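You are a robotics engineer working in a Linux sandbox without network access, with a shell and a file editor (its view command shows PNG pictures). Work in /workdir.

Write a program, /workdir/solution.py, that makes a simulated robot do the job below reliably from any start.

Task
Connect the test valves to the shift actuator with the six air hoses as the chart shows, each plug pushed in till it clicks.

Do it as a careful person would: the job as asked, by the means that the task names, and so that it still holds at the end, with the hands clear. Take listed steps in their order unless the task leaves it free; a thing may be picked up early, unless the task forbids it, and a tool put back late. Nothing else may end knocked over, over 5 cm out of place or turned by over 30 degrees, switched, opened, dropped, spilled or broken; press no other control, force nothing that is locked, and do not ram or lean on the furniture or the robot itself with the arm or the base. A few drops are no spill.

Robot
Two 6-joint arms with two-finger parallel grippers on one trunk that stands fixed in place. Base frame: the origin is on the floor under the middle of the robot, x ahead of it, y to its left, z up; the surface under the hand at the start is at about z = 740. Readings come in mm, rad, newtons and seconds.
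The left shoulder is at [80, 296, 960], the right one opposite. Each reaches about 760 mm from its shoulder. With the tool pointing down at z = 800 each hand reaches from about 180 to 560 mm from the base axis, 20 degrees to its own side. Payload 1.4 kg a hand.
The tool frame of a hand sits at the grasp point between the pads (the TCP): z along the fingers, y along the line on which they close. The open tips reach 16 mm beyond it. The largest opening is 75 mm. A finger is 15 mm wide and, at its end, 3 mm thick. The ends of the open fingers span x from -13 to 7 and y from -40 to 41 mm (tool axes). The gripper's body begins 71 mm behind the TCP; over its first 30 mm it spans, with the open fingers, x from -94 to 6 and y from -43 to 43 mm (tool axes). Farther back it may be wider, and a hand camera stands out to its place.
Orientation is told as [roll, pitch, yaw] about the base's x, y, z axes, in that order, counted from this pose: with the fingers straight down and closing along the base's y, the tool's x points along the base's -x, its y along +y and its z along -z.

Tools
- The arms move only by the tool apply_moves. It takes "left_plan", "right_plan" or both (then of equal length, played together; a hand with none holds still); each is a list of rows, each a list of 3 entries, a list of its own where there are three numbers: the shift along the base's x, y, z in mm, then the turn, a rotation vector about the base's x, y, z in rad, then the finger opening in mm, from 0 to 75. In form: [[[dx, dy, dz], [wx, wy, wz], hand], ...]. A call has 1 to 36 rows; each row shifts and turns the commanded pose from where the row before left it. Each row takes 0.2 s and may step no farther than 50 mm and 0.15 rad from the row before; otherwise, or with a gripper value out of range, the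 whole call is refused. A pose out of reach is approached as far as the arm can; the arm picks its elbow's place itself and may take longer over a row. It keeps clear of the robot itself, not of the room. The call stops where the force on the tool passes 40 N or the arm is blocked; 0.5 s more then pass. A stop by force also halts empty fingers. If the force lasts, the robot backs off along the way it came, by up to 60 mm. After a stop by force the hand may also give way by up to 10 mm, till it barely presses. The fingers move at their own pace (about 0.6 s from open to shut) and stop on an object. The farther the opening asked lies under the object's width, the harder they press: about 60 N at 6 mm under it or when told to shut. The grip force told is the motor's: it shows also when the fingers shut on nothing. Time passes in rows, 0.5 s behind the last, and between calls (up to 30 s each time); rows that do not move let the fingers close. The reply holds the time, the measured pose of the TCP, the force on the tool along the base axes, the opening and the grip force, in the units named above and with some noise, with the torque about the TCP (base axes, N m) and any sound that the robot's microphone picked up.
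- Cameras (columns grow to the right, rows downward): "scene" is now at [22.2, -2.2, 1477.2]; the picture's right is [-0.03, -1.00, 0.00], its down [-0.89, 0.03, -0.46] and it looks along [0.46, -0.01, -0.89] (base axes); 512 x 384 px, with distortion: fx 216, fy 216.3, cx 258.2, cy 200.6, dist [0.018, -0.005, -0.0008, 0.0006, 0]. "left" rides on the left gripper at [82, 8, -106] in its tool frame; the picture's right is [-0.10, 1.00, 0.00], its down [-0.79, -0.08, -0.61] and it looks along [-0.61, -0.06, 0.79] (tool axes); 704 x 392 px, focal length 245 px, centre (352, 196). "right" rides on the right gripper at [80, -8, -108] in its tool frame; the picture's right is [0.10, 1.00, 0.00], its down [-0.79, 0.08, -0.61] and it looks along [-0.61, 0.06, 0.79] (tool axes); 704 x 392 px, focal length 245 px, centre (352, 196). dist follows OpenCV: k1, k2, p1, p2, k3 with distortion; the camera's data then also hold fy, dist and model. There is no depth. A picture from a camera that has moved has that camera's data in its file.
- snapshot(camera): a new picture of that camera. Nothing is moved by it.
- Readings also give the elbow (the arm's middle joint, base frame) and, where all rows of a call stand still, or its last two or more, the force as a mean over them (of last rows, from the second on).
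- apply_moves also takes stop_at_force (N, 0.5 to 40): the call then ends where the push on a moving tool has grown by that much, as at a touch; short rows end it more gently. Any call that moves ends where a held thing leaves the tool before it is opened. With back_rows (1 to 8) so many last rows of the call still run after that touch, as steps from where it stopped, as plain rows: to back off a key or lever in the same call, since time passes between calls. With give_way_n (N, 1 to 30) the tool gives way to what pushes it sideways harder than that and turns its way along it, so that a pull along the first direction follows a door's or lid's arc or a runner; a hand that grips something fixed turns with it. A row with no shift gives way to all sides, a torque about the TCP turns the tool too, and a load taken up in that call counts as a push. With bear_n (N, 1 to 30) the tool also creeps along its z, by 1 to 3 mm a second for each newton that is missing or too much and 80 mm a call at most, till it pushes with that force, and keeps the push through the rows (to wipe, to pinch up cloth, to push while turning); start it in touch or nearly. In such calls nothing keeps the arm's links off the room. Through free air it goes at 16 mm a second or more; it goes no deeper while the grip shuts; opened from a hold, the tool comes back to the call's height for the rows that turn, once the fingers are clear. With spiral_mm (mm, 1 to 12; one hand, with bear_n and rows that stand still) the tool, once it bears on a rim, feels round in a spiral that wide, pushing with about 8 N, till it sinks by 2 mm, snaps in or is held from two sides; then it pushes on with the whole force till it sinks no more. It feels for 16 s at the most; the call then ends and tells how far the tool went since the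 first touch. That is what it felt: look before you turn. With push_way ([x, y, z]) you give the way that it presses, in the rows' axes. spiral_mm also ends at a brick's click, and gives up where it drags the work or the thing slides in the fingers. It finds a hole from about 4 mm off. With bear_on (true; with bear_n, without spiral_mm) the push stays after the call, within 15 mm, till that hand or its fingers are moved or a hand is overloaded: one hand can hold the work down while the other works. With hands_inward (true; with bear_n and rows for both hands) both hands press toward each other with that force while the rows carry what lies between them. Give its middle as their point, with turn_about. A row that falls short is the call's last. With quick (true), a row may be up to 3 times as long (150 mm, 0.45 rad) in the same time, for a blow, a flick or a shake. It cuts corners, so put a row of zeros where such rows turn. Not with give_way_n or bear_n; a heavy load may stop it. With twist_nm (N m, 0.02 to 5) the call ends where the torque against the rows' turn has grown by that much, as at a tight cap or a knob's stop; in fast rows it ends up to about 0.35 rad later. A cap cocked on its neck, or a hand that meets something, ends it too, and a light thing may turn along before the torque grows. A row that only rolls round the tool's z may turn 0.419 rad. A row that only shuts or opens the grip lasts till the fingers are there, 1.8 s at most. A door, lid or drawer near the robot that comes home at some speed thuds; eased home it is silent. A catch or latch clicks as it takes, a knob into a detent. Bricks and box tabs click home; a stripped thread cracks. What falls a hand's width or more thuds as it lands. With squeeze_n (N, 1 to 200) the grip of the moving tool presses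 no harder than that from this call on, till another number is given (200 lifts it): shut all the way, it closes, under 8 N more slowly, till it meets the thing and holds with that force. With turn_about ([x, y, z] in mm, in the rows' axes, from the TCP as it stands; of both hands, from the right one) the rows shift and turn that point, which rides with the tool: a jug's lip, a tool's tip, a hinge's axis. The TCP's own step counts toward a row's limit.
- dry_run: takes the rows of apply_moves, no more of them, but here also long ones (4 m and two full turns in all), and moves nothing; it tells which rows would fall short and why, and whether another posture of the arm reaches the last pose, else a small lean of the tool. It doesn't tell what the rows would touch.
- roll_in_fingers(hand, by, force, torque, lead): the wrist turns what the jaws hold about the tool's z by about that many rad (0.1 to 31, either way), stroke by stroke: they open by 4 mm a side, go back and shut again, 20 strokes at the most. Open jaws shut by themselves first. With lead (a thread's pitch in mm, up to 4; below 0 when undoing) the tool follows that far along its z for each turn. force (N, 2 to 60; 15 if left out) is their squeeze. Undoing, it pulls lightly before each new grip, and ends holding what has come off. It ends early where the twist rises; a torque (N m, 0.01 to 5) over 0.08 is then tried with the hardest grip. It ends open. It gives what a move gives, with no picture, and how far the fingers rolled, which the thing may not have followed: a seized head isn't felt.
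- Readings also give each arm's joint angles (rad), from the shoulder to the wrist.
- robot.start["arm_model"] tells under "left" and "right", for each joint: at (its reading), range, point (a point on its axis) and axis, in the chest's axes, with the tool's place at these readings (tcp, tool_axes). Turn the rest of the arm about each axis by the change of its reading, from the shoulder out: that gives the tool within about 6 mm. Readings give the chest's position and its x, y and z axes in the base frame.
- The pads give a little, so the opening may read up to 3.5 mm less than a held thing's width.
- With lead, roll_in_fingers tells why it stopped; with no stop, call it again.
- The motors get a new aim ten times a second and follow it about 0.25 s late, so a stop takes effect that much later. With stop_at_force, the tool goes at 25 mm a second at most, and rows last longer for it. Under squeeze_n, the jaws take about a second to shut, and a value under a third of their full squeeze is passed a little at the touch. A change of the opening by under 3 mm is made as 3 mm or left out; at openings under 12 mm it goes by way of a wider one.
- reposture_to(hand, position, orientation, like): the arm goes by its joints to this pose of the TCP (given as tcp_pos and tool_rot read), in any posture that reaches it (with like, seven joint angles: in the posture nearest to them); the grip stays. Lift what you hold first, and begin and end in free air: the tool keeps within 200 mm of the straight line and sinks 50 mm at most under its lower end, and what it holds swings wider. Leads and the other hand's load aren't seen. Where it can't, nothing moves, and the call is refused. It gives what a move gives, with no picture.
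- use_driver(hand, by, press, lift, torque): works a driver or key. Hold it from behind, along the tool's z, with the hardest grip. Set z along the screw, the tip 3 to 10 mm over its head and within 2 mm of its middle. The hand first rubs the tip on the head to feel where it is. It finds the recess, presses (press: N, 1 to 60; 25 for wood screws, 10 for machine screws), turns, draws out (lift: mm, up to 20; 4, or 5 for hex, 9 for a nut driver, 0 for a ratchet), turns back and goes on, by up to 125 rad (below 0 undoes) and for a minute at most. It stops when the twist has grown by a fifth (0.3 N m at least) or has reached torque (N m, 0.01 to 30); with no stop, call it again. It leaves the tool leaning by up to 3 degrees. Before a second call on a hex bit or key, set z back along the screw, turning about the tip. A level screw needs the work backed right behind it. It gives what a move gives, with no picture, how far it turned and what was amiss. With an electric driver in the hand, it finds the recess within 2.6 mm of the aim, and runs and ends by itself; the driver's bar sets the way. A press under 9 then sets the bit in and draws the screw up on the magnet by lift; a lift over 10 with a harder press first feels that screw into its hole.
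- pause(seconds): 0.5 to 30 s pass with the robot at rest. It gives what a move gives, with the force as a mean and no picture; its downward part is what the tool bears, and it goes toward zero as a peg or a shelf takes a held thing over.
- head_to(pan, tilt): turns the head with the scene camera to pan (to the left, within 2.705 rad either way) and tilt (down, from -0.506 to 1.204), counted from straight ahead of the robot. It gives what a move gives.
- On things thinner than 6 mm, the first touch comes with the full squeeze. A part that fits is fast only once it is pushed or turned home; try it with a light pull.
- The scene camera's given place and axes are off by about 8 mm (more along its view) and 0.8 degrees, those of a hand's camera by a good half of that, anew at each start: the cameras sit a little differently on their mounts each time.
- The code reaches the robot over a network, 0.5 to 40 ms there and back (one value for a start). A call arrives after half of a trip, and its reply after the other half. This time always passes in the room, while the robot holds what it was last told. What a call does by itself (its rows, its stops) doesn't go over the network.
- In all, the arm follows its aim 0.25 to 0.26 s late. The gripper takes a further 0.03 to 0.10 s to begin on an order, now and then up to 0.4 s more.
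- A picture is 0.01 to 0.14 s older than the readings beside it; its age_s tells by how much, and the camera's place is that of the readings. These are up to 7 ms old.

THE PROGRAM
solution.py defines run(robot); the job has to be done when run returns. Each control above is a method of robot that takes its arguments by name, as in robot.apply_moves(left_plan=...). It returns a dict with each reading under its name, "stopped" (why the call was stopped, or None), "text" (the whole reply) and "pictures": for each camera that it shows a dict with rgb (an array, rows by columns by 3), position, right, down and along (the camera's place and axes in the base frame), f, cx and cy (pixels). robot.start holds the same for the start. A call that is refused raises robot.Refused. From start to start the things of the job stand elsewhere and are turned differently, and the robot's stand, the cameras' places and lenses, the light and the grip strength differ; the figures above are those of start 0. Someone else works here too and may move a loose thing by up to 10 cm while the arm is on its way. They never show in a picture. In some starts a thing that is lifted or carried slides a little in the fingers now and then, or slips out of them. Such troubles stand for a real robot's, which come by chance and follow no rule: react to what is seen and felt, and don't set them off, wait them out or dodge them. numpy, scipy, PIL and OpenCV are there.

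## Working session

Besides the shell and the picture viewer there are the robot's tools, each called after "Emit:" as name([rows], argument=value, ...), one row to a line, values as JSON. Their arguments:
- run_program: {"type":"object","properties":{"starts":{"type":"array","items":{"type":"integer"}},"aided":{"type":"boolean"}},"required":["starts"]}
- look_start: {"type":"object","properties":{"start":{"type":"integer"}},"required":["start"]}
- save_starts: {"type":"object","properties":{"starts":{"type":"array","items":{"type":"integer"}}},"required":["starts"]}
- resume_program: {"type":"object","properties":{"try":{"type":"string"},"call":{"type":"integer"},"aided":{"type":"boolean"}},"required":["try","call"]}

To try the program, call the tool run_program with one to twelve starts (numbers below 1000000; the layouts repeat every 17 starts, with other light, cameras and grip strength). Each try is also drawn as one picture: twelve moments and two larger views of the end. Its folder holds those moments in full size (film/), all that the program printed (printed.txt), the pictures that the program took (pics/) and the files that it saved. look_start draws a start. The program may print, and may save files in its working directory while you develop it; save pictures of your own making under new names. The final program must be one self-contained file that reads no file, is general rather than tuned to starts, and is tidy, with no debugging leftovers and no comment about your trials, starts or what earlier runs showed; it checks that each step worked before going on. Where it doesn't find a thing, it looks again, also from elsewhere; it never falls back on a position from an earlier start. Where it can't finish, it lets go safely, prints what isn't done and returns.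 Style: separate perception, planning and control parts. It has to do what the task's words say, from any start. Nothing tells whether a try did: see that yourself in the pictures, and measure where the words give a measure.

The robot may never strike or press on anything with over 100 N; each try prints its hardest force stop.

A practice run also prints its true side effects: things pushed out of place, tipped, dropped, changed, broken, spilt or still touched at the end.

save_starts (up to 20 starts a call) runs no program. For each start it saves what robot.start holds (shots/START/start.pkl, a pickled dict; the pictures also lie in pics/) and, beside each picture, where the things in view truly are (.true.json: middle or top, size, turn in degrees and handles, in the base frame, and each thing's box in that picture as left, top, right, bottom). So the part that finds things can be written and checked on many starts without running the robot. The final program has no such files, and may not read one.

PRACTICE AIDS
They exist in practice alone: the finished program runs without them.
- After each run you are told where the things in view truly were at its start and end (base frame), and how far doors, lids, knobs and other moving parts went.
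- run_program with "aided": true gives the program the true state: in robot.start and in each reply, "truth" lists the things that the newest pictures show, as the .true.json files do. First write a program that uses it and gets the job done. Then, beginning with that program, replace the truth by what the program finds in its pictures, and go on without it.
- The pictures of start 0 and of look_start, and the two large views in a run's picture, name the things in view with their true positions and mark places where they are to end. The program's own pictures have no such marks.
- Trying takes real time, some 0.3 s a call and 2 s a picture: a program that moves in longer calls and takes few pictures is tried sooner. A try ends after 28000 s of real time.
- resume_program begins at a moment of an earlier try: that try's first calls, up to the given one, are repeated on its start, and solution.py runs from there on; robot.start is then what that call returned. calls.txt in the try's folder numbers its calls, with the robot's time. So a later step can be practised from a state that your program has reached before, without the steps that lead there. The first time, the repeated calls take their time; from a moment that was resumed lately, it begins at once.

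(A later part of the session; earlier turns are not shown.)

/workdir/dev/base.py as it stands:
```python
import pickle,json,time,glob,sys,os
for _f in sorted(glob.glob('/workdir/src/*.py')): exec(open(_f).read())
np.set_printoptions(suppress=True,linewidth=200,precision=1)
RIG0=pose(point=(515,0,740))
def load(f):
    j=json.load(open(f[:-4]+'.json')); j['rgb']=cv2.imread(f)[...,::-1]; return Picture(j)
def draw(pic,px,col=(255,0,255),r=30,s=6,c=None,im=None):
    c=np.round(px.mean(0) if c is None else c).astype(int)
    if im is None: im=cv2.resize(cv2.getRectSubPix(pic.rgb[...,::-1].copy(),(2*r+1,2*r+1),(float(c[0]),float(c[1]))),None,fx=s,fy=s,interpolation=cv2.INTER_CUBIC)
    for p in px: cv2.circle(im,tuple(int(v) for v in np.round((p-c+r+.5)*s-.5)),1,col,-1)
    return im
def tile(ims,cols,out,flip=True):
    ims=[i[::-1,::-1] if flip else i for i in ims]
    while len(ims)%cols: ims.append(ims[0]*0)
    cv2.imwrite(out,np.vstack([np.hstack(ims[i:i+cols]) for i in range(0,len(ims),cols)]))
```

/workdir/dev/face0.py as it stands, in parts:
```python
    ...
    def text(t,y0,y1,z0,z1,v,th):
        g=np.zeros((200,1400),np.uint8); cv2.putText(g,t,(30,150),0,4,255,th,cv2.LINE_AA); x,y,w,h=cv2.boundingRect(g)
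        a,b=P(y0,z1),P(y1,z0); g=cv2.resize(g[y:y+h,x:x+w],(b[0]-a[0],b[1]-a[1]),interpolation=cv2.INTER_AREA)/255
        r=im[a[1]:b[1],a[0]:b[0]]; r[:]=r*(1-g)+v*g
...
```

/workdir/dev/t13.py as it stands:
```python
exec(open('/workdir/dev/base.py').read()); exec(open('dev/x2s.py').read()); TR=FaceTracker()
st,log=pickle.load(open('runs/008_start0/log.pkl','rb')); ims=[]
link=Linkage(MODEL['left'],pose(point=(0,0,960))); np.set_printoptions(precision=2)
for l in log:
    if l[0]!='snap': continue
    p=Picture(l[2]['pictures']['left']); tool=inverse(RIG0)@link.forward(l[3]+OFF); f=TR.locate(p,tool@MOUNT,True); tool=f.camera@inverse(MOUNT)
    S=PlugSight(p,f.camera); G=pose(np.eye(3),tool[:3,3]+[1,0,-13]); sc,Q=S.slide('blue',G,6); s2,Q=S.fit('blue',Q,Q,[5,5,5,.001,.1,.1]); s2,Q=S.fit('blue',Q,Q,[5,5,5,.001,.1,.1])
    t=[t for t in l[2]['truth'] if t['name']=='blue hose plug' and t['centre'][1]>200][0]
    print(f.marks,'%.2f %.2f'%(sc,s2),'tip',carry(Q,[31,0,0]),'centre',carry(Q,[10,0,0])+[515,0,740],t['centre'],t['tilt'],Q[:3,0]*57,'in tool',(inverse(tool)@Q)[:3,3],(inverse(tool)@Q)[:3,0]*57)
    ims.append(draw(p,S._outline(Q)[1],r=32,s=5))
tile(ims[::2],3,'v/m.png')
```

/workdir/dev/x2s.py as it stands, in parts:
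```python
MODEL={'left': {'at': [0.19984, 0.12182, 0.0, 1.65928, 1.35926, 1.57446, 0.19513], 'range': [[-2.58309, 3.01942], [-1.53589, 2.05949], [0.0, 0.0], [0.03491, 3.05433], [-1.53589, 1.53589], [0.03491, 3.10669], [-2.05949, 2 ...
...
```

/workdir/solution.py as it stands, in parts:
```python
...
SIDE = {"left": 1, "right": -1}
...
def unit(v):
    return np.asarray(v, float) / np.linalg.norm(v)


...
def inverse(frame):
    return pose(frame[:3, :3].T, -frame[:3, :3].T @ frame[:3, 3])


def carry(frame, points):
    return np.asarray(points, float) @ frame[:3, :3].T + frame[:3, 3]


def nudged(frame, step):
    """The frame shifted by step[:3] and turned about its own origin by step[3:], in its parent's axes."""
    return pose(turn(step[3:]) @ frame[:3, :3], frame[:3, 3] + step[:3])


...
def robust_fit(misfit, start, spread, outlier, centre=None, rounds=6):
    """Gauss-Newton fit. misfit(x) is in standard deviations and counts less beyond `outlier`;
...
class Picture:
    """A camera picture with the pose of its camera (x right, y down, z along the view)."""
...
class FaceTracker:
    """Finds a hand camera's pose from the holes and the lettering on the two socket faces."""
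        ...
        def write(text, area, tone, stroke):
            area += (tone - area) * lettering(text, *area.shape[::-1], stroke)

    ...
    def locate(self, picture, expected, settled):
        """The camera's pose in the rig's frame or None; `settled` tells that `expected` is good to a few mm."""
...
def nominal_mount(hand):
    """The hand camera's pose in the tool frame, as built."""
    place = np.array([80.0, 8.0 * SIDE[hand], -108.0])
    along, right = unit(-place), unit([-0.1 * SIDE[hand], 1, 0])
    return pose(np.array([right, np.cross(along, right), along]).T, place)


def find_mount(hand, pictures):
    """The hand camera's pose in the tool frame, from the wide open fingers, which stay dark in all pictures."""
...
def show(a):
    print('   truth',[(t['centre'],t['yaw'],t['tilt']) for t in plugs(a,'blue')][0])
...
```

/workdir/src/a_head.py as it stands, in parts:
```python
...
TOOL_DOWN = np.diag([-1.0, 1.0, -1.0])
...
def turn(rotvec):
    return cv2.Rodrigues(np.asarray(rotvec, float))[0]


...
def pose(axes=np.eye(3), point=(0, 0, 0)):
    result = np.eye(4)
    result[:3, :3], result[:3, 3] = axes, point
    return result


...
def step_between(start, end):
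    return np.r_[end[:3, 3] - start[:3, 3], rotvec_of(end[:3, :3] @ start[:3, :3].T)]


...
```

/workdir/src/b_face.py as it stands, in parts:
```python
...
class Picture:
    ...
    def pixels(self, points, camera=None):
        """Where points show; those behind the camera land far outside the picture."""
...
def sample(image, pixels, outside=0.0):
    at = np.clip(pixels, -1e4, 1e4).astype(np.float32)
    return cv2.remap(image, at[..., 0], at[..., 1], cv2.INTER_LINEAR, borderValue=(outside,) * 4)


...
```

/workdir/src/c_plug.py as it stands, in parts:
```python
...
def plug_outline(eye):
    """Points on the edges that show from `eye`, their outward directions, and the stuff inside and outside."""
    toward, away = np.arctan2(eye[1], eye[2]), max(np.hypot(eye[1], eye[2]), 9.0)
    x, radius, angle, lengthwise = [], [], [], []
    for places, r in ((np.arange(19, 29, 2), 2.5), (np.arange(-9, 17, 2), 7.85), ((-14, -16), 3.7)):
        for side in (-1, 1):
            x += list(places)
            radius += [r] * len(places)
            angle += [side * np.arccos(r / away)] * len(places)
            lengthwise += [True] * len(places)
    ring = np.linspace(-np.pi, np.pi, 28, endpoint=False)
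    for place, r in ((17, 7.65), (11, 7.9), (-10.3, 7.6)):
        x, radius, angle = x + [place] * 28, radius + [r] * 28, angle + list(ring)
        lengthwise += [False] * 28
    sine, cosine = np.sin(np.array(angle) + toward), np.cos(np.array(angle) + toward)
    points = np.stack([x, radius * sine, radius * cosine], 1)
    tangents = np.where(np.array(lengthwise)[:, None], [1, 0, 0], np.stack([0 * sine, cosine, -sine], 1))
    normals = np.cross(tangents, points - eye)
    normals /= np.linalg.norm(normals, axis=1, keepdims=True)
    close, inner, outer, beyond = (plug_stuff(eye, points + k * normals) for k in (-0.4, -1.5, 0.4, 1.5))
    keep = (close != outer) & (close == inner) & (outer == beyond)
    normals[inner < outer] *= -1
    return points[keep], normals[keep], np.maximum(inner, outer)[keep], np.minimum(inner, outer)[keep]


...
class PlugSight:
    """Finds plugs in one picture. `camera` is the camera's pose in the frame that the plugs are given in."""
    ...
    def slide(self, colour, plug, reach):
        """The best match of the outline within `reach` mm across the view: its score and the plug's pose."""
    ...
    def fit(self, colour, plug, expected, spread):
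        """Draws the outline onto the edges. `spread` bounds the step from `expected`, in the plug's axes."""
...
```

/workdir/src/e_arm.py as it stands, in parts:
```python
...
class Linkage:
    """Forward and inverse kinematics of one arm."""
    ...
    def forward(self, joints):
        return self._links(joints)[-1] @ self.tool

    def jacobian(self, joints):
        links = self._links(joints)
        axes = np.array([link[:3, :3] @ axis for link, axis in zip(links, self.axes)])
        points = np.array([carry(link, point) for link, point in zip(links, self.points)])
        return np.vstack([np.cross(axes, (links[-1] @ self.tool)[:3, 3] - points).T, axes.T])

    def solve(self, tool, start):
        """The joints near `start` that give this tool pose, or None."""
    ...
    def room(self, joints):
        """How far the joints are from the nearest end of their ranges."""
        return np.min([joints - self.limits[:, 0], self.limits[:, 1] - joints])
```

View /workdir/v/m.png

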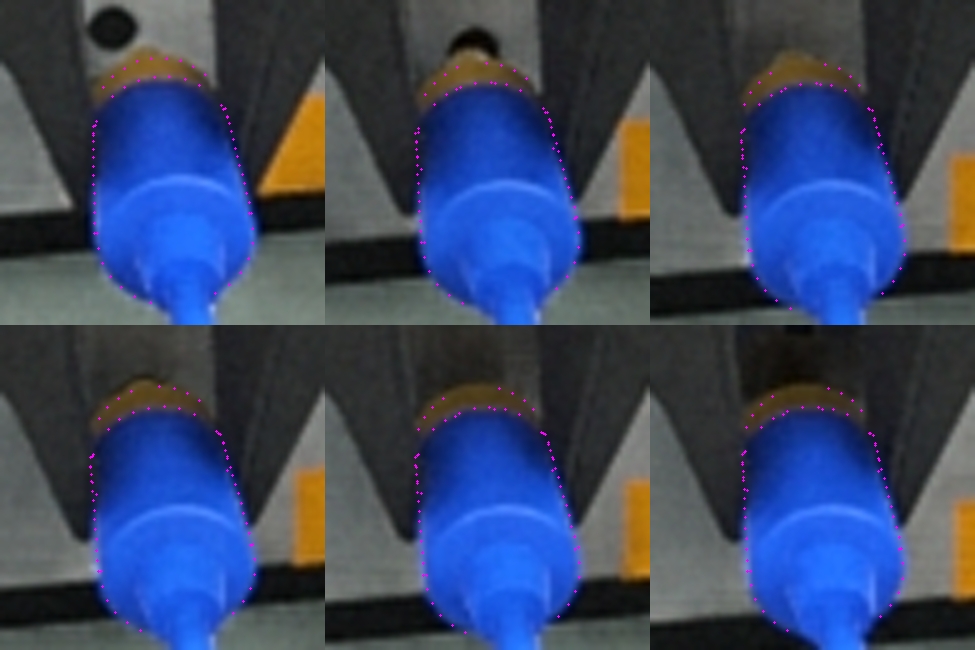

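```bash
cd /workdir; cat > dev/t14.py <<'EOF'
exec(open('/workdir/dev/base.py').read()); exec(open('dev/x2s.py').read())
def tool_at(p,pitch,yaw=0): return pose(turn([0,0,yaw])@turn([0,-pitch,0])@TOOL_DOWN,p)
np.set_printoptions(precision=2)
link=Linkage(MODEL['left'],pose(point=(0,0,960))); K=np.array([80,80,80,10,10,10.])
for pitch in(.55,.7):
  q=link.rest
  for y in(250,130,50,-51,-89,-131,-169,-211,-249):
    q2=link.solve(tool_at([490,y,793],pitch),q)
    if q2 is None: print(y,'none'); continue
    q=q2; J=link.jacobian(q); Jx=J[0]+np.cross(J[3:].T,[39,0,-13])[:,0]; d=Jx/1000/K*15
    print(y,q,'room %.2f'%link.room(q),'lag15',d,'cart',step_between(link.forward(q),link.forward(q+d)))
for yaw in(-1.5,-.7,0,.7,1.5):
  print('yaw',yaw)
  for x in(560,500,440,380,320,260):
    s=''
    for y in range(500,-301,-50):
        q=link.solve(tool_at([x,y,761],.55,yaw),link.solve(tool_at([400,(y+300)/2,850],.3,yaw/2),link.rest))
        s+='  .  ' if q is None else '%5.2f'%link.room(q)
    print(x,s)
EOF
python dev/t14.py
```

```text
250 [0.13 0.54 1.99 0.07 1.64 0.11] room 1.06 lag15 [-0.01 -0.03 -0.08 -0.36  0.03 -0.  ] cart [102.73  -3.47  90.1   -0.04  -0.47   0.03]
130 [0.42 0.64 1.81 0.19 1.79 0.36] room 1.25 lag15 [-0.03 -0.03 -0.07 -0.33  0.09 -0.  ] cart [97.28 -7.   81.61 -0.1  -0.42  0.09]
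50 [0.58 0.77 1.57 0.33 1.86 0.51] room 1.20 lag15 [-0.05 -0.03 -0.06 -0.31  0.13 -0.  ] cart [93.73 -3.68 73.66 -0.12 -0.39  0.13]
-51 [0.74 1.02 1.08 0.62 1.93 0.67] room 0.92 lag15 [-0.07 -0.02 -0.04 -0.27  0.16 -0.  ] cart [92.56  6.43 63.26 -0.12 -0.35  0.16]
-89 [0.8  1.19 0.75 0.8  1.95 0.72] room 0.72 lag15 [-0.07 -0.02 -0.04 -0.26  0.18 -0.  ] cart [93.09 11.83 58.93 -0.11 -0.33  0.17]
-131 none
-169 none
-211 none
-249 none
250 [ 0.14  0.49  2.16 -0.2   1.66  0.11] room 0.89 lag15 [-0.01 -0.03 -0.08 -0.33  0.03 -0.  ] cart [91.44 -3.36 96.22 -0.04 -0.44  0.03]
130 [ 0.44  0.59  1.98 -0.07  1.85  0.35] room 1.08 lag15 [-0.03 -0.03 -0.07 -0.31  0.09 -0.  ] cart [85.98 -6.27 86.21 -0.12 -0.39  0.1 ]
50 [0.61 0.71 1.75 0.08 1.95 0.49] room 1.16 lag15 [-0.05 -0.03 -0.06 -0.28  0.12 -0.  ] cart [82.73 -2.34 77.3  -0.13 -0.35  0.13]
-51 [0.78 0.94 1.3  0.36 2.04 0.65] room 1.07 lag15 [-0.07 -0.02 -0.04 -0.25  0.15 -0.  ] cart [82.53  8.23 66.57 -0.13 -0.31  0.16]
-89 [0.83 1.06 1.05 0.51 2.07 0.7 ] room 1.00 lag15 [-0.07 -0.02 -0.04 -0.24  0.16 -0.  ] cart [83.76 13.47 62.67 -0.12 -0.3   0.17]
-131 [0.88 1.28 0.61 0.75 2.09 0.75] room 0.58 lag15 [-0.08 -0.02 -0.03 -0.22  0.17 -0.  ] cart [85.57 20.29 57.74 -0.11 -0.29  0.18]
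-169 none
-211 none
-249 none
yaw -1.5
560   .    .   0.16 0.34 0.46 0.57 0.65 0.69 0.70 0.67 0.33  .    .    .    .    .    .  
500 -0.02 0.08 0.19 0.31 0.44 0.57 0.71 0.83 0.95 0.97 0.94 0.86 0.44  .    .    .    .  
440 -0.10 0.01 0.13 0.27 0.42 0.57 0.73 0.87 1.01 1.08 1.11 1.10 1.00 0.72  .    .    .  
380 -0.18-0.07 0.06 0.22 0.39 0.57 0.76 0.90 0.97 1.07 1.14 1.18 1.17 1.02 0.75  .    .  
320 -0.29-0.18-0.03 0.14 0.35 0.58 0.61 0.64 0.71 0.82 0.96 1.13 1.25 1.16 1.00 0.58  .  
260 -0.42-0.31-0.17 0.03 0.28 0.37 0.35 0.39 0.48 0.60 0.76 0.94 1.15 1.26 1.11 0.91  .  
yaw -0.7
560  0.74 0.90 1.03 1.12 1.16 1.20 1.19 1.16 1.11 1.04 0.93 0.65  .    .    .    .    .  
500  0.89 1.00 1.08 1.11 1.16 1.17 1.19 1.24 1.29 1.23 1.14 1.03 0.88  .    .    .    .  
440  0.81 0.93 1.05 0.95 0.89 0.87 0.89 0.94 1.03 1.15 1.30 1.20 1.07 0.90  .    .    .  
380  0.70 0.84 0.80 0.69 0.63 0.60 0.62 0.68 0.78 0.91 1.07 1.26 1.21 1.06 0.84  .    .  
320  0.56 0.70 0.58 0.46 0.38 0.35 0.38 0.45 0.56 0.70 0.87 1.07 1.29 1.17 1.00 0.54  .  
260  0.38 0.52 0.40 0.26 0.15 0.12 0.15 0.24 0.37 0.53 0.72 0.92 1.15 1.25 1.09 0.85  .  
yaw 0
560  1.10 1.17 1.21 1.24 1.25 1.24 1.21 1.17 1.10 1.01 0.86  .    .    .    .    .    .  
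500  1.28 1.23 1.14 1.09 1.07 1.09 1.14 1.23 1.28 1.20 1.09 0.95 0.49  .    .    .    .  
440  1.08 0.95 0.86 0.81 0.79 0.81 0.86 0.95 1.08 1.22 1.18 1.11 0.93 0.37  .    .    .  
380  0.84 0.71 0.61 0.55 0.53 0.55 0.61 0.71 0.84 1.01 1.14 1.11 1.02 0.80  .    .    .  
320  0.65 0.50 0.38 0.31 0.28 0.31 0.38 0.50 0.65 0.83 1.03 1.07 1.04 0.86 0.56  .    .  
260  0.50 0.33 0.18 0.08 0.05 0.08 0.18 0.33 0.50 0.69 0.90 0.96 0.90 0.86 0.62  .    .  
yaw 0.7
560  1.11 1.16 1.19 1.20 1.16 1.12 1.03 0.90 0.74 0.50  .    .    .    .    .    .    .  
500  1.29 1.24 1.19 1.17 1.16 1.11 1.08 1.00 0.89 0.75 0.53  .    .    .    .    .    .  
440  1.03 0.94 0.89 0.87 0.89 0.95 1.05 0.93 0.81 0.70 0.61 0.45  .    .    .    .    .  
380  0.78 0.68 0.62 0.61 0.63 0.69 0.80 0.84 0.70 0.59 0.49 0.41 0.29  .    .    .    .  
320  0.56 0.45 0.38 0.35 0.38 0.46 0.58 0.71 0.56 0.45 0.36 0.29 0.23  .    .    .    .  
260  0.37 0.24 0.15 0.12 0.15 0.26 0.40 0.52 0.38 0.28 0.20 0.14 0.09 0.06  .    .    .  
yaw 1.5
560  0.70 0.69 0.65 0.57 0.46 0.34 0.16  .    .    .    .    .    .    .    .    .    .  
500  0.95 0.83 0.71 0.57 0.44 0.31 0.19 0.08-0.02  .    .    .    .    .    .    .    .  
440  1.01 0.87 0.73 0.57 0.42 0.27 0.13 0.01-0.10-0.19  .    .    .    .    .    .    .  
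380  0.97 0.90 0.76 0.57 0.39 0.22 0.06-0.07-0.18-0.28-0.35  .    .    .    .    .    .  
320  0.71 0.64 0.61 0.58 0.35 0.14-0.03-0.18-0.29-0.38-0.46-0.51  .    .    .    .    .  
260  0.48 0.39 0.36 0.37 0.28 0.03-0.17-0.31-0.42-0.51-0.57-0.62-0.66  .    .    .    .  
```

```bash
cd /workdir; python - <<'EOF'
import json,glob
for k in range(17):
    T={}
    for f in glob.glob(f'shots/{k}/**/*.true.json',recursive=True):
        j=json.load(open(f)); j=j['things'] if isinstance(j,dict) else j
        for t in j:
            if t['name'].endswith('plug'): T[(t['name'][0],*map(int,t['centre'][:2]))]=int(t['yaw']+90)
    print('%2d'%k,'  '.join('%s %d,%d/%d'%(*a,T[a]) for a in sorted(T,key=lambda a:('rbwgyo'.index(a[0]),-a[2]))))
EOF
cat > dev/t15.py <<'EOF'
exec(open('/workdir/dev/base.py').read())
ims=[]
for k in range(12):
    p=load(f'runs/004_start{k}/pics/002_scene.png'); X,Y=np.meshgrid(np.arange(640,150,-2.),np.arange(500,-500,-2.),indexing='ij')
    im=sample(p.rgb[...,::-1].copy(),p.pixels(np.stack([X,Y,X*0+745],-1))); cv2.putText(im,str(k),(4,16),0,.6,(0,255,255),2); ims.append(im)
tile(ims,3,'v/m.png',False)
EOF
python dev/t15.py
```

```text
 0 r 506,423/11  r 521,344/11  b 475,220/-5  b 468,140/-5  w 435,89/19  w 460,12/13  g 430,-28/-5  g 429,-108/-2  y 464,-149/-9  y 451,-228/-9
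 1 r 517,421/34  r 562,355/34  b 449,216/-4  b 444,136/-4  w 381,177/-5  w 374,98/-5  g 477,54/-4  g 471,-26/-4  y 400,-82/-7  y 390,-162/-7
 2 r 469,355/0  r 469,275/0  b 421,216/20  b 420,137/20  w 429,91/4  w 440,15/0  g 420,-29/-8  g 406,-103/-11  y 477,-67/-3  y 474,-147/-3
 3 r 486,390/-12  r 468,312/-12  b 410,143/6  b 425,64/9  w 435,180/-8  w 423,102/1  g 380,-5/25  g 413,-78/25  y 367,-142/12  y 383,-220/12
 4 r 396,346/-15  r 376,268/-14  b 459,135/-1  b 457,55/-1  w 466,171/-11  w 451,92/-10  g 464,-22/8  g 474,-101/8  y 436,-145/6  y 444,-225/6
 5 r 494,358/-24  r 461,285/-24  b 411,215/3  b 414,137/-1  w 420,87/-9  w 404,9/-11  g 446,-33/4  g 451,-113/4  y 427,-155/3  y 430,-235/3
 6 r 460,401/-17  r 437,324/-17  b 407,235/-8  b 397,156/-8  w 468,144/0  w 468,64/0  g 386,65/-14  g 367,-12/-14  y 474,-55/-13  y 457,-133/-13
 7 r 505,340/-38  r 456,277/-38  b 475,216/-12  b 458,137/-12  w 466,98/-5  w 457,19/-10  g 445,-24/-25  g 427,-95/-24  y 462,-143/7  y 472,-223/7
 8 r 538,414/9  r 551,335/9  b 465,311/10  b 477,232/9  w 412,187/9  w 424,108/9  g 383,39/-8  g 372,-40/-8  y 475,-69/-16  y 453,-146/-16
 9 r 377,267/17  r 399,191/17  b 469,228/2  b 472,148/2  w 410,82/-12  w 393,3/-12  g 473,-30/-8  g 462,-109/-8  y 354,-140/25  y 389,-212/25
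10 r 458,354/-7  r 448,275/-7  b 453,228/-15  b 433,150/-15  w 453,68/9  w 463,-11/8  g 381,-2/7  g 385,-81/5  y 465,-82/7  y 474,-162/7
11 r 401,361/23  r 424,287/16  b 437,233/5  b 448,156/2  w 461,112/-10  w 447,33/-10  g 387,43/-24  g 355,-30/-24  y 447,-84/-3  y 442,-164/-3
12 r 459,386/35  r 505,321/35  b 425,218/-2  b 419,137/-6  w 441,83/6  w 450,4/6  g 369,-5/20  g 387,-82/15  y 388,-167/3  y 384,-245/-3
13 r 423,385/32  r 466,318/32  b 396,214/22  b 422,137/19  w 446,102/3  w 446,22/0  g 420,56/-11  g 403,-14/-13  y 421,-65/19  y 447,-140/19
14 r 495,395/-9  r 482,316/-9  b 408,238/1  b 409,158/1  w 456,108/6  w 465,28/6  g 370,69/3  g 381,-10/4  y 454,-54/-19  y 429,-130/-19
15 r 541,345/-37  b 416,146/20  b 436,63/19  w 453,103/0  w 441,19/-4  g 413,-24/-15  g 388,-100/-22  y 469,-81/-14  y 449,-158/-14  o 451,-218/19
16 r 456,400/-3  r 452,320/-3  b 407,221/-4  b 401,141/-4  w 409,80/-13  w 391,2/-13  g 468,66/3  g 473,-14/3  y 414,-67/-7  y 404,-146/-7
```

View /workdir/v/m.png

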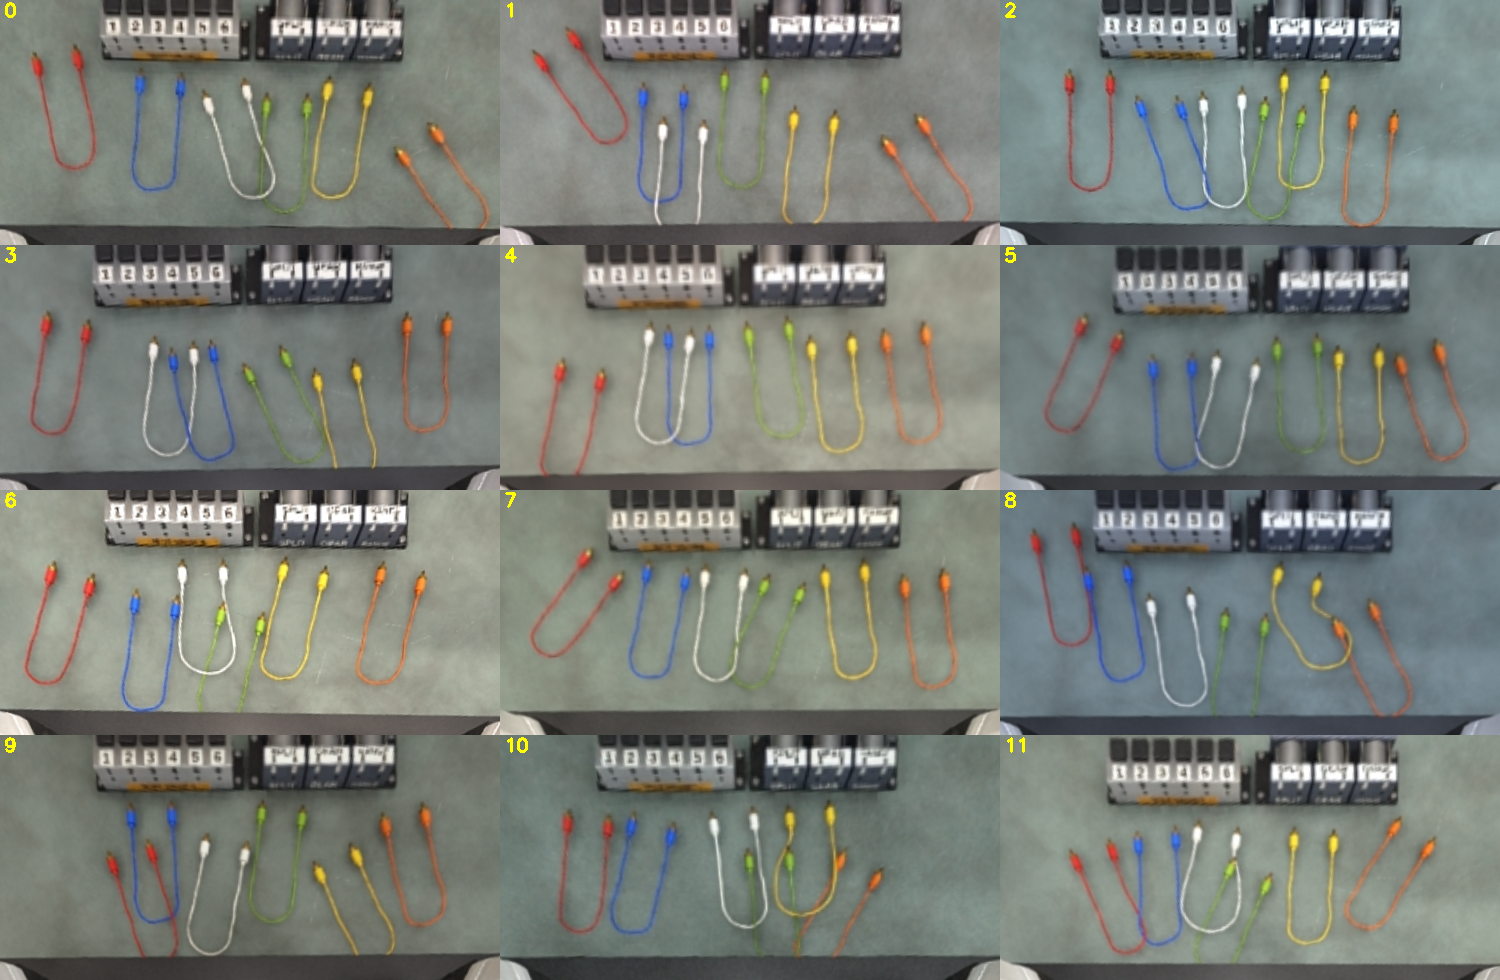

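```bash
cd /workdir; cat >> src/e_arm.py <<'EOF'


class Calibration:
    """Learns from fixes on the socket faces where a hand's camera truly is at given joint readings."""

    SPREAD = np.r_[[0.035] * 6, 15, 15, 3, 0.03, [1.0] * 3, [0.008] * 3]
    SCATTER = np.diag(np.repeat([0.8, 0.003], 3) ** 2)

    def __init__(self, linkage, rig, mount):
        self.linkage, self.rough_rig, self.rough_mount = linkage, rig, mount
        self.views, self.rest = [], np.zeros(6)
        self._use(np.zeros(16))

    def _use(self, values):
        self.values, self.offsets = values, values[:6]
        self.base = inverse(nudged(self.rough_rig, np.r_[values[6:9], 0, 0, values[9]]))
        self.mount = nudged(self.rough_mount, values[10:])

    def _modelled(self, joints):
        return self.base @ self.linkage.forward(joints + self.offsets)

    def tool(self, joints):
        return nudged(self._modelled(joints), self.rest)

    def joints_for(self, tool, near):
        joints = self.linkage.solve(inverse(self.base) @ nudged(tool, -self.rest), near + self.offsets)
        return None if joints is None else joints - self.offsets

    def learn(self, joints, fix):
        """Refits the model, with this fix in the place of older ones from nearly the same posture."""
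        scatter = np.linalg.inv(fix.information + np.diag(np.repeat([30.0, 0.2], 3) ** -2)) + self.SCATTER
        self.views = [view for view in self.views if np.abs(view[0] - joints).max() > 0.15][-15:]
        self.views.append((joints, fix.camera, np.linalg.cholesky(np.linalg.inv(scatter)).T))

        def misfit(values):
            self._use(values)
            return np.concatenate([weight @ step_between(self._modelled(at) @ self.mount, camera)
                                   for at, camera, weight in self.views])

        self._use(robust_fit(misfit, self.values, self.SPREAD, 3.0, np.zeros(16), 4)[0])

    def follow(self, joints, fix):
        """Takes up what the model leaves over at this posture."""
        self.rest = step_between(self._modelled(joints), fix.camera @ inverse(self.mount))


class Halted(Exception):
    """A move was stopped before its end or could not be planned."""


class Arm:
    """One arm with its gripper and camera. Tool poses are true ones, in the rig's frame."""

    STIFFNESS = np.array([80, 80, 80, 10, 10, 10]) * 1e3
    FRICTION = np.array([6.5, 23, 13, 16, 11.5, 10]) * 1e-3

    def __init__(self, robot, hand, rig, tracker):
        start = robot.start
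        self.robot, self.hand, self.tracker = robot, hand, tracker
        self.linkage = Linkage(start["arm_model"][hand], pose(np.array(start["chest axes"]).T, start["chest position"]))
        self.calibration = Calibration(self.linkage, rig, nominal_mount(hand))
        self.aim = self._read(start)
        self.opening, self.leaning, self.heard = 75.0, np.zeros(6), ""
        self.lags = np.array([self.FRICTION, self.FRICTION])

    @property
    def tool(self):
        return self.calibration.tool(self.joints)

    def _read(self, reply):
        axes = Rotation.from_euler("xyz", reply[self.hand + "_tool_rot"]).as_matrix() @ TOOL_DOWN
        reading = pose(axes, reply[self.hand + "_tcp_pos"])
        joints = np.array(reply[self.hand + "_joint angles"])[Linkage.JOINTS]
        exact = self.linkage.solve(reading, joints)
        self.joints = joints if exact is None else exact
        self.width = reply[self.hand + "_gripper_width"]
        self.force = np.array(reply[self.hand + "_ft_force"])
        return reading

    def _send(self, aims):
        """Leads the commanded pose through these poses, one row each."""
        rows = []
        for aim in aims:
            step = step_between(self.aim, aim)
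            count = int(max(np.linalg.norm(step[:3]) / 49, np.linalg.norm(step[3:]) / 0.148)) + 1
            rows += [[(step[:3] / count).tolist(), (step[3:] / count).tolist(), float(self.opening)]] * count
            self.aim = aim
        self.heard = ""
        for first in range(0, len(rows), 36):
            reply = self.robot.apply_moves(**{self.hand + "_plan": rows[first:first + 36]})
            reading = self._read(reply)
            self.heard += reply["text"]
            LOG.append(("go", self.hand, self.aim, self.joints, reply))  #dev
            if reply["stopped"]:
                self.aim, self.leaning = reading, np.zeros(6)
                raise Halted(reply["stopped"])

    def reaches(self, tool, margin=0.0):
        """The joints for this tool pose, if they keep this far from the ends of their ranges."""
        joints = self.calibration.joints_for(tool, self.linkage.rest)
        return joints if joints is not None and self.linkage.room(joints) > margin else None

    def move(self, *tools, pace=35.0, push=(0, 0, 0), at=(0, 0, 0), free=True):
        """Goes straight from pose to pose, `pace` mm a row, with the joints' friction made up for.
        The aim is set so far beyond the last pose that the point `at` presses with the force `push`."""
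        start, joints, aims = self.tool, self.joints, []
        for tool in tools:
            step = step_between(start, tool)
            count = int(max(np.linalg.norm(step[:3]) / pace, np.linalg.norm(step[3:]) / 0.12)) + 1
            for share in np.arange(1, count + 1) / count:
                before, joints = joints, self.calibration.joints_for(nudged(start, share * step), joints)
                if joints is None:
                    raise Halted("a pose is out of reach")
                self.leaning = np.clip(self.leaning + (joints - before) / 0.0015, -1, 1)
                wrench = np.r_[push, np.cross(np.subtract(at, tool[:3, 3]), push)]
                give = self.linkage.jacobian(joints + self.calibration.offsets).T @ wrench / self.STIFFNESS
                aimed = joints + give + self.leaning * np.where(self.leaning > 0, *self.lags)
                aims.append(self.linkage.forward(aimed))
            start = tool
        started = self.joints
        self._send(aims + aims[-1:])
        if free:
            lag, moved = aimed - self.joints, (np.abs(joints - started) > 0.01) & (np.abs(self.leaning) == 1)
            for way, sign in enumerate((1, -1)):
                seen = np.clip(sign * lag, 0.3 * self.FRICTION, 1.8 * self.FRICTION)
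                self.lags[way] += 0.25 * (moved & (self.leaning == sign)) * (seen - self.lags[way])

    def grip(self, opening):
        self.opening = opening
        self._send([self.aim] * 3)

    def look(self, learn=True):
        """Takes a picture, and sets the arm's own pose right by the socket faces where they show."""
        reply = self.robot.snapshot(camera=self.hand)
        picture, calibration = Picture(reply["pictures"][self.hand]), self.calibration
        expected = self.tool @ calibration.mount
        fix = self.tracker.locate(picture, expected, len(calibration.views) >= 3)
        if fix:
            if learn:
                calibration.learn(self.joints, fix)
            calibration.follow(self.joints, fix)
        self.fixed = fix is not None
        LOG.append(("snap", self.hand, reply, self.joints, expected, fix, self.tool @ calibration.mount, calibration.mount))  #dev
        self.truth = reply.get("truth")  #dev
        note("look", len(LOG), fix and (fix.marks, step_between(expected, fix.camera) * DEG))  #dev
        return PlugSight(picture, self.tool @ calibration.mount)
EOF
cat > dev/devhead.py <<'EOF'
import pickle as _pickle, time as _time
np.set_printoptions(suppress=True, linewidth=220, precision=1)
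LOG = []
NOTES = []
DEG = np.array([1, 1, 1, 57.3, 57.3, 57.3])
def note(*a):
    t = next((l[4]["time_s"] for l in reversed(LOG) if l[0] == "go"), 0)
    NOTES.append("%6.1f " % t + " ".join("%.2f" % x if isinstance(x, float) else str(x) for x in a))
def dump(robot):
    open("notes.txt", "w").write("\n".join(NOTES) + "\n")
    import dataclasses
    out = []
    for l in LOG:
        l = [dataclasses.asdict(x) if dataclasses.is_dataclass(x) else x for x in l]
        if l[0] == "snap":
            l[2] = dict(l[2], pictures={k: dict(p, rgb=cv2.imencode(".png", np.ascontiguousarray(p["rgb"]))[1]) for k, p in l[2]["pictures"].items()})
        out.append(l)
    _pickle.dump((robot.start, out), open("log.pkl", "wb"))
def extra(text):
    return [l for l in text.split("\n") if not l.startswith(("left_", "right_", "chest", "head", "time"))]
EOF
cat > dev/build.py <<'EOF'
import sys,glob,re
# build.py final | dev [extra files]
mode=sys.argv[1]; parts=[open(f).read() for f in sorted(glob.glob('/workdir/src/*.py'))]
if mode=='dev': parts.insert(1,open('/workdir/dev/devhead.py').read()); parts+=[open(f).read() for f in sys.argv[2:]]
s=''.join(parts)
if mode=='final': s=''.join(l for l in s.splitlines(True) if not l.rstrip().endswith('#dev'))
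open('/workdir/solution.py','w').write(s); compile(s,'solution.py','exec'); print(len(s.splitlines()),'lines')
EOF
python - <<'EOF'
s=open('/workdir/src/c_plug.py').read()
s=s.replace("(np.arange(-9, 17, 2), 7.85)","(np.arange(-9, 17, 2), 8.0)").replace("((17, 7.65), (11, 7.9), (-10.3, 7.6))","((17, 7.7), (11, 8.0), (-10.3, 7.7))")
s=s.replace("keep = (close != outer) & (close == inner) & (outer == beyond)","before_stem = (points[:, 0] == 17) & (np.abs(angle) < 0.4)\n    keep = (close != outer) & (close == inner) & (outer == beyond) & ~before_stem")
open('/workdir/src/c_plug.py','w').write(s)
s=open('/workdir/dev/base.py').read()
s=s.replace("np.set_printoptions(suppress=True,linewidth=200,precision=1)","exec(open('/workdir/dev/devhead.py').read())")
s+='''
def read_log(run):
    st,log=pickle.load(open(f'/workdir/runs/{run}/log.pkl','rb')); return st,log
def pic_of(l):
    p=list(l[2]['pictures'].values())[0]; return Picture(dict(p,rgb=cv2.imdecode(p['rgb'],1)))
'''
open('/workdir/dev/base.py','w').write(s)
EOF
python dev/t13.py | cut -c1-150
cat > dev/x5.py <<'EOF'
def tool_at(p,pitch,yaw=0): return pose(turn([0,0,yaw])@turn([0,-pitch,0])@TOOL_DOWN,p)
RIG=pose(point=(515,0,740))
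def true_plugs(a,col): return [pose(turn([0,0,np.radians(t['yaw']+90)])@turn([0,np.radians(90-t['tilt']),0]),np.array(t['centre'])-[515,0,740])@pose(point=(-10,0,0)) for t in a.truth if t['name']==col+' hose plug']
def survey(a):
    s=SIDE[a.hand]; pics=[]
    for p,pi,ya in(([-115,190*s,190],.15,0),([-65,250*s,130],.6,-.3*s),([-65,120*s,120],.6,0.1*s)):
        a.move(tool_at(p,pi,ya)); pics.append(a.look().picture)
    c=a.calibration; c.rough_mount=find_mount(a.hand,pics); views=c.views; a.look(); a.move(tool_at([-135,350*s,180],.4))
GRASP=tool_at([-9,0,13],.55)
def pick(a,col,P):
    a.opening=30
    for h in(70,25,8,0):
        a.move(nudged(P@GRASP,np.r_[0,0,h,0,0,0])); S=a.look()
        sc,Q=S.slide(col,P,6); sc,P=S.fit(col,Q,P,[8,8,1,.001,.02,.2]); T=min(true_plugs(a,col),key=lambda T:np.linalg.norm(T[:3,3]-P[:3,3]))
        note('plug',sc,step_between(T,P)*DEG,'tool off',step_between(P@GRASP,a.tool)*DEG)
    a.grip(0); note('width',a.width); held=inverse(a.tool)@P
    return held
def see(a,col,held,learn=True):
    S=a.look(learn); P=a.tool@held; sc,Q=S.slide(col,P,4); sc,Q=S.fit(col,Q,P,[3,1.5,3,.001,.05,.03]); T=min(true_plugs(a,col),key=lambda T:np.linalg.norm(T[:3,3]-P[:3,3]))
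    note('held',sc,'tip',carry(Q,[31,0,0]),'axis',Q[1:3,0]*57.3,'err',step_between(T,Q)*DEG,'F',a.force,extra(a.heard)); return inverse(a.tool)@Q
def aim(held,tip):
    P=pose(point=np.array(tip)-[31,0,0]); ax=held[:3,0]; y=unit(np.array([0,1,0])-ax*ax[1]); H=pose(np.array([ax,y,np.cross(ax,y)]).T,held[:3,3]); return P@inverse(H)
def insert(a,col,held,y):
    a.move(nudged(a.tool,np.r_[-10,0,60,0,0,0]),aim(held,[-40,y,70]),aim(held,[-25,y,48])); held=see(a,col,held)
    for x in(-10,-5):
        a.move(aim(held,[x,y,41.5]),pace=8); held=see(a,col,held)
    for i in range(6):
        a.move(aim(held,[6,y,40.5]),pace=5,free=False); held=see(a,col,held,False)
        if carry(a.tool@held,[31,0,0])[0]>3: break
        if i%2: a.move(aim(held,[-5,y,41.5]),pace=8); held=see(a,col,held)
    for F in(3,6,8,10,12,14,16):
        a.move(aim(held,[14,y,40]),pace=5,push=(F,0,0),at=(0,y,40),free=False); held=see(a,col,held,False)
        if extra(a.heard): break
    a.move(aim(held,[14,y,40]),free=False); held=see(a,col,held,False)
    a.grip(28); a.move(nudged(a.tool,np.r_[-15,0,40,0,0,0])); a.look(); note(true_plugs(a,col)[0][:3,3],true_plugs(a,col)[1][:3,3])
def run(robot):
  try:
    TR=FaceTracker(); L,R=Arm(robot,'left',RIG,TR),Arm(robot,'right',RIG,TR)
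    R.move(tool_at([-215,-480,260],0)); survey(L)
    L.move(tool_at([-85,220,130],.3)); L.look()
    P=max(true_plugs(L,'blue'),key=lambda P:P[1,3]); insert(L,'blue',pick(L,'blue',P),250)
  except Halted as e: note('halted',e)
  finally: dump(robot)
EOF
python dev/build.py dev dev/x5.py
```

```text
15 0.84 0.86 tip [-12.9  245.7   39.45] centre [481.15 246.72 780.58] [483.0, 247.0, 780.0] 90 [56.85 -2.77 -3.06] in tool [ 8.84 -0.86 11.05] [-48.17
15 0.86 0.87 tip [ -8.64 250.27  36.89] centre [485.41 250.84 778.21] [487.0, 251.0, 777.0] 90 [56.87 -1.57 -3.58] in tool [ 8.83 -0.75 11.04] [-48.2 
13 0.87 0.87 tip [ -5.89 250.66  39.48] centre [488.14 251.17 780.48] [489.0, 251.0, 780.0] 90 [56.92 -1.39 -2.71] in tool [ 8.34 -0.84 12.01] [-48.69
14 0.84 0.85 tip [ -5.55 251.11  36.67] centre [488.5  251.54 777.99] [490.0, 251.0, 777.0] 89 [56.88 -1.16 -3.57] in tool [ 8.65 -0.8  11.42] [-48.47
13 0.85 0.86 tip [ -0.32 250.66  42.7 ] centre [493.68 250.78 782.67] [495.0, 251.0, 782.0] 90 [57.   -0.33  0.08] in tool [ 8.36 -0.94 12.67] [-50.2 
13 0.83 0.84 tip [  0.94 249.96  40.36] centre [494.95 249.95 780.92] [496.0, 250.0, 780.0] 89 [56.98  0.04 -1.51] in tool [ 8.22 -0.92 12.66] [-49.81
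13 0.87 0.84 tip [  1.16 249.71  40.1 ] centre [495.22 249.92 781.57] [496.0, 250.0, 781.0] 87 [56.86 -0.56 -3.98] in tool [ 8.21 -0.92 12.56] [-49.62
13 0.87 0.85 tip [  2.95 249.83  40.3 ] centre [496.98 249.9  781.48] [498.0, 250.0, 781.0] 87 [56.91 -0.19 -3.19] in tool [ 8.09 -0.9  12.86] [-49.9 
13 0.87 0.87 tip [  4.03 249.59  40.61] centre [498.05 249.74 781.46] [499.0, 250.0, 781.0] 87 [56.95 -0.41 -2.3 ] in tool [ 8.23 -0.96 12.82] [-50.17
14 0.85 0.86 tip [  7.82 249.85  40.85] centre [501.82 249.88 781.18] [502.0, 250.0, 781.0] 88 [56.99 -0.1  -0.89] in tool [ 7.8  -0.98 13.25] [-50.44
14 0.86 0.86 tip [  8.55 249.52  40.48] centre [502.55 249.76 780.92] [503.0, 250.0, 781.0] 88 [56.98 -0.64 -1.2 ] in tool [ 7.74 -0.98 13.47] [-50.25
14 0.85 0.86 tip [  8.76 249.61  40.67] centre [502.77 249.83 781.11] [503.0, 250.0, 781.0] 88 [56.98 -0.61 -1.2 ] in tool [ 7.83 -0.95 13.19] [-50.22
673 lines
```

Emit:
run_program(starts=[0,2], aided=true)

```text
start 0: the program ran to its end; ended at 33 s after 35 calls; force stops 0; side effects: none; picture: runs/011_start0/film.png
truly, at the start (base frame, mm): blue air hose middle [344.0, 191.0, 743.0]; blue hose plug middle [475.0, 220.0, 748.0], turned -95.0 degrees; blue hose plug middle [468.0, 140.0, 748.0], turned -95.0 degrees; green air hose middle [303.0, -62.0, 744.0]; green hose plug middle [430.0, -28.0, 748.0], turned -95.0 degrees; green hose plug middle [429.0, -108.0, 748.0], turned -92.0 degrees; red air hose middle [388.0, 360.0, 743.0]; red hose plug middle [506.0, 423.0, 748.0], turned -79.0 degrees; red hose plug middle [521.0, 344.0, 748.0], turned -79.0 degrees; yellow air hose middle [332.0, -168.0, 743.0]; yellow hose plug middle [464.0, -149.0, 748.0], turned -99.0 degrees; yellow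 hose plug middle [451.0, -228.0, 748.0], turned -99.0 degrees; white air hose middle [327.0, 12.0, 744.0]; white hose plug middle [435.0, 89.0, 748.0], turned -71.0 degrees; white hose plug middle [460.0, 12.0, 748.0], turned -77.0 degrees; orange air hose middle [251.0, -400.0, 743.0]
truly, at the end (base frame, mm): blue air hose middle [355.0, 210.0, 743.0]; blue hose plug middle [494.0, 250.0, 748.0], turned -91.0 degrees; blue hose plug middle [468.0, 140.0, 748.0], turned -95.0 degrees; green air hose middle [303.0, -62.0, 744.0]; green hose plug middle [430.0, -28.0, 748.0], turned -95.0 degrees; green hose plug middle [429.0, -108.0, 748.0], turned -92.0 degrees; red air hose middle [388.0, 360.0, 743.0]; red hose plug middle [506.0, 423.0, 748.0], turned -79.0 degrees; red hose plug middle [521.0, 344.0, 748.0], turned -79.0 degrees; yellow air hose middle [332.0, -168.0, 743.0]; yellow hose plug middle [464.0, -149.0, 748.0], turned -99.0 degrees; yellow hose plug middle [451.0, -228.0, 748.0], turned -99.0 degrees; white air hose middle [327.0, 12.0, 744.0]; white hose plug middle [435.0, 89.0, 748.0], turned -71.0 degrees; white hose plug middle [460.0, 12.0, 748.0], turned -77.0 degrees; orange air hose middle [251.0, -400.0, 743.0]

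start 2: the program ran to its end; ended at 34 s after 35 calls; force stops 0; side effects: none; picture: runs/011_start2/film.png
truly, at the start (base frame, mm): blue air hose middle [301.0, 136.0, 744.0]; blue hose plug middle [421.0, 216.0, 748.0], turned -70.0 degrees; blue hose plug middle [420.0, 137.0, 748.0], turned -70.0 degrees; green air hose middle [287.0, -45.0, 744.0]; green hose plug middle [420.0, -29.0, 748.0], turned -98.0 degrees; green hose plug middle [406.0, -103.0, 748.0], turned -101.0 degrees; red air hose middle [341.0, 315.0, 743.0]; red hose plug middle [469.0, 355.0, 748.0], turned -90.0 degrees; red hose plug middle [469.0, 275.0, 748.0], turned -90.0 degrees; yellow air hose middle [348.0, -102.0, 743.0]; yellow hose plug middle [477.0, -67.0, 748.0], turned -93.0 degrees; yellow hose plug middle [474.0, -147.0, 748.0], turned -93.0 degrees; white air hose middle [307.0, 48.0, 744.0]; white hose plug middle [429.0, 91.0, 748.0], turned -86.0 degrees; white hose plug middle [440.0, 15.0, 748.0], turned -90.0 degrees; orange air hose middle [275.0, -233.0, 743.0]
truly, at the end (base frame, mm): blue air hose middle [337.0, 182.0, 743.0]; blue hose plug middle [485.0, 244.0, 748.0], turned -79.0 degrees; blue hose plug middle [436.0, 136.0, 748.0], turned -75.0 degrees; green air hose middle [287.0, -45.0, 744.0]; green hose plug middle [420.0, -29.0, 748.0], turned -98.0 degrees; green hose plug middle [406.0, -103.0, 748.0], turned -101.0 degrees; red air hose middle [341.0, 315.0, 743.0]; red hose plug middle [469.0, 355.0, 748.0], turned -90.0 degrees; red hose plug middle [469.0, 275.0, 748.0], turned -90.0 degrees; yellow air hose middle [348.0, -102.0, 743.0]; yellow hose plug middle [477.0, -67.0, 748.0], turned -93.0 degrees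; yellow hose plug middle [474.0, -147.0, 748.0], turned -93.0 degrees; white air hose middle [312.0, 81.0, 744.0]; white hose plug middle [432.0, 89.0, 748.0], turned -102.0 degrees; white hose plug middle [438.0, 15.0, 748.0], turned -100.0 degrees; orange air hose middle [275.0, -233.0, 743.0]
```

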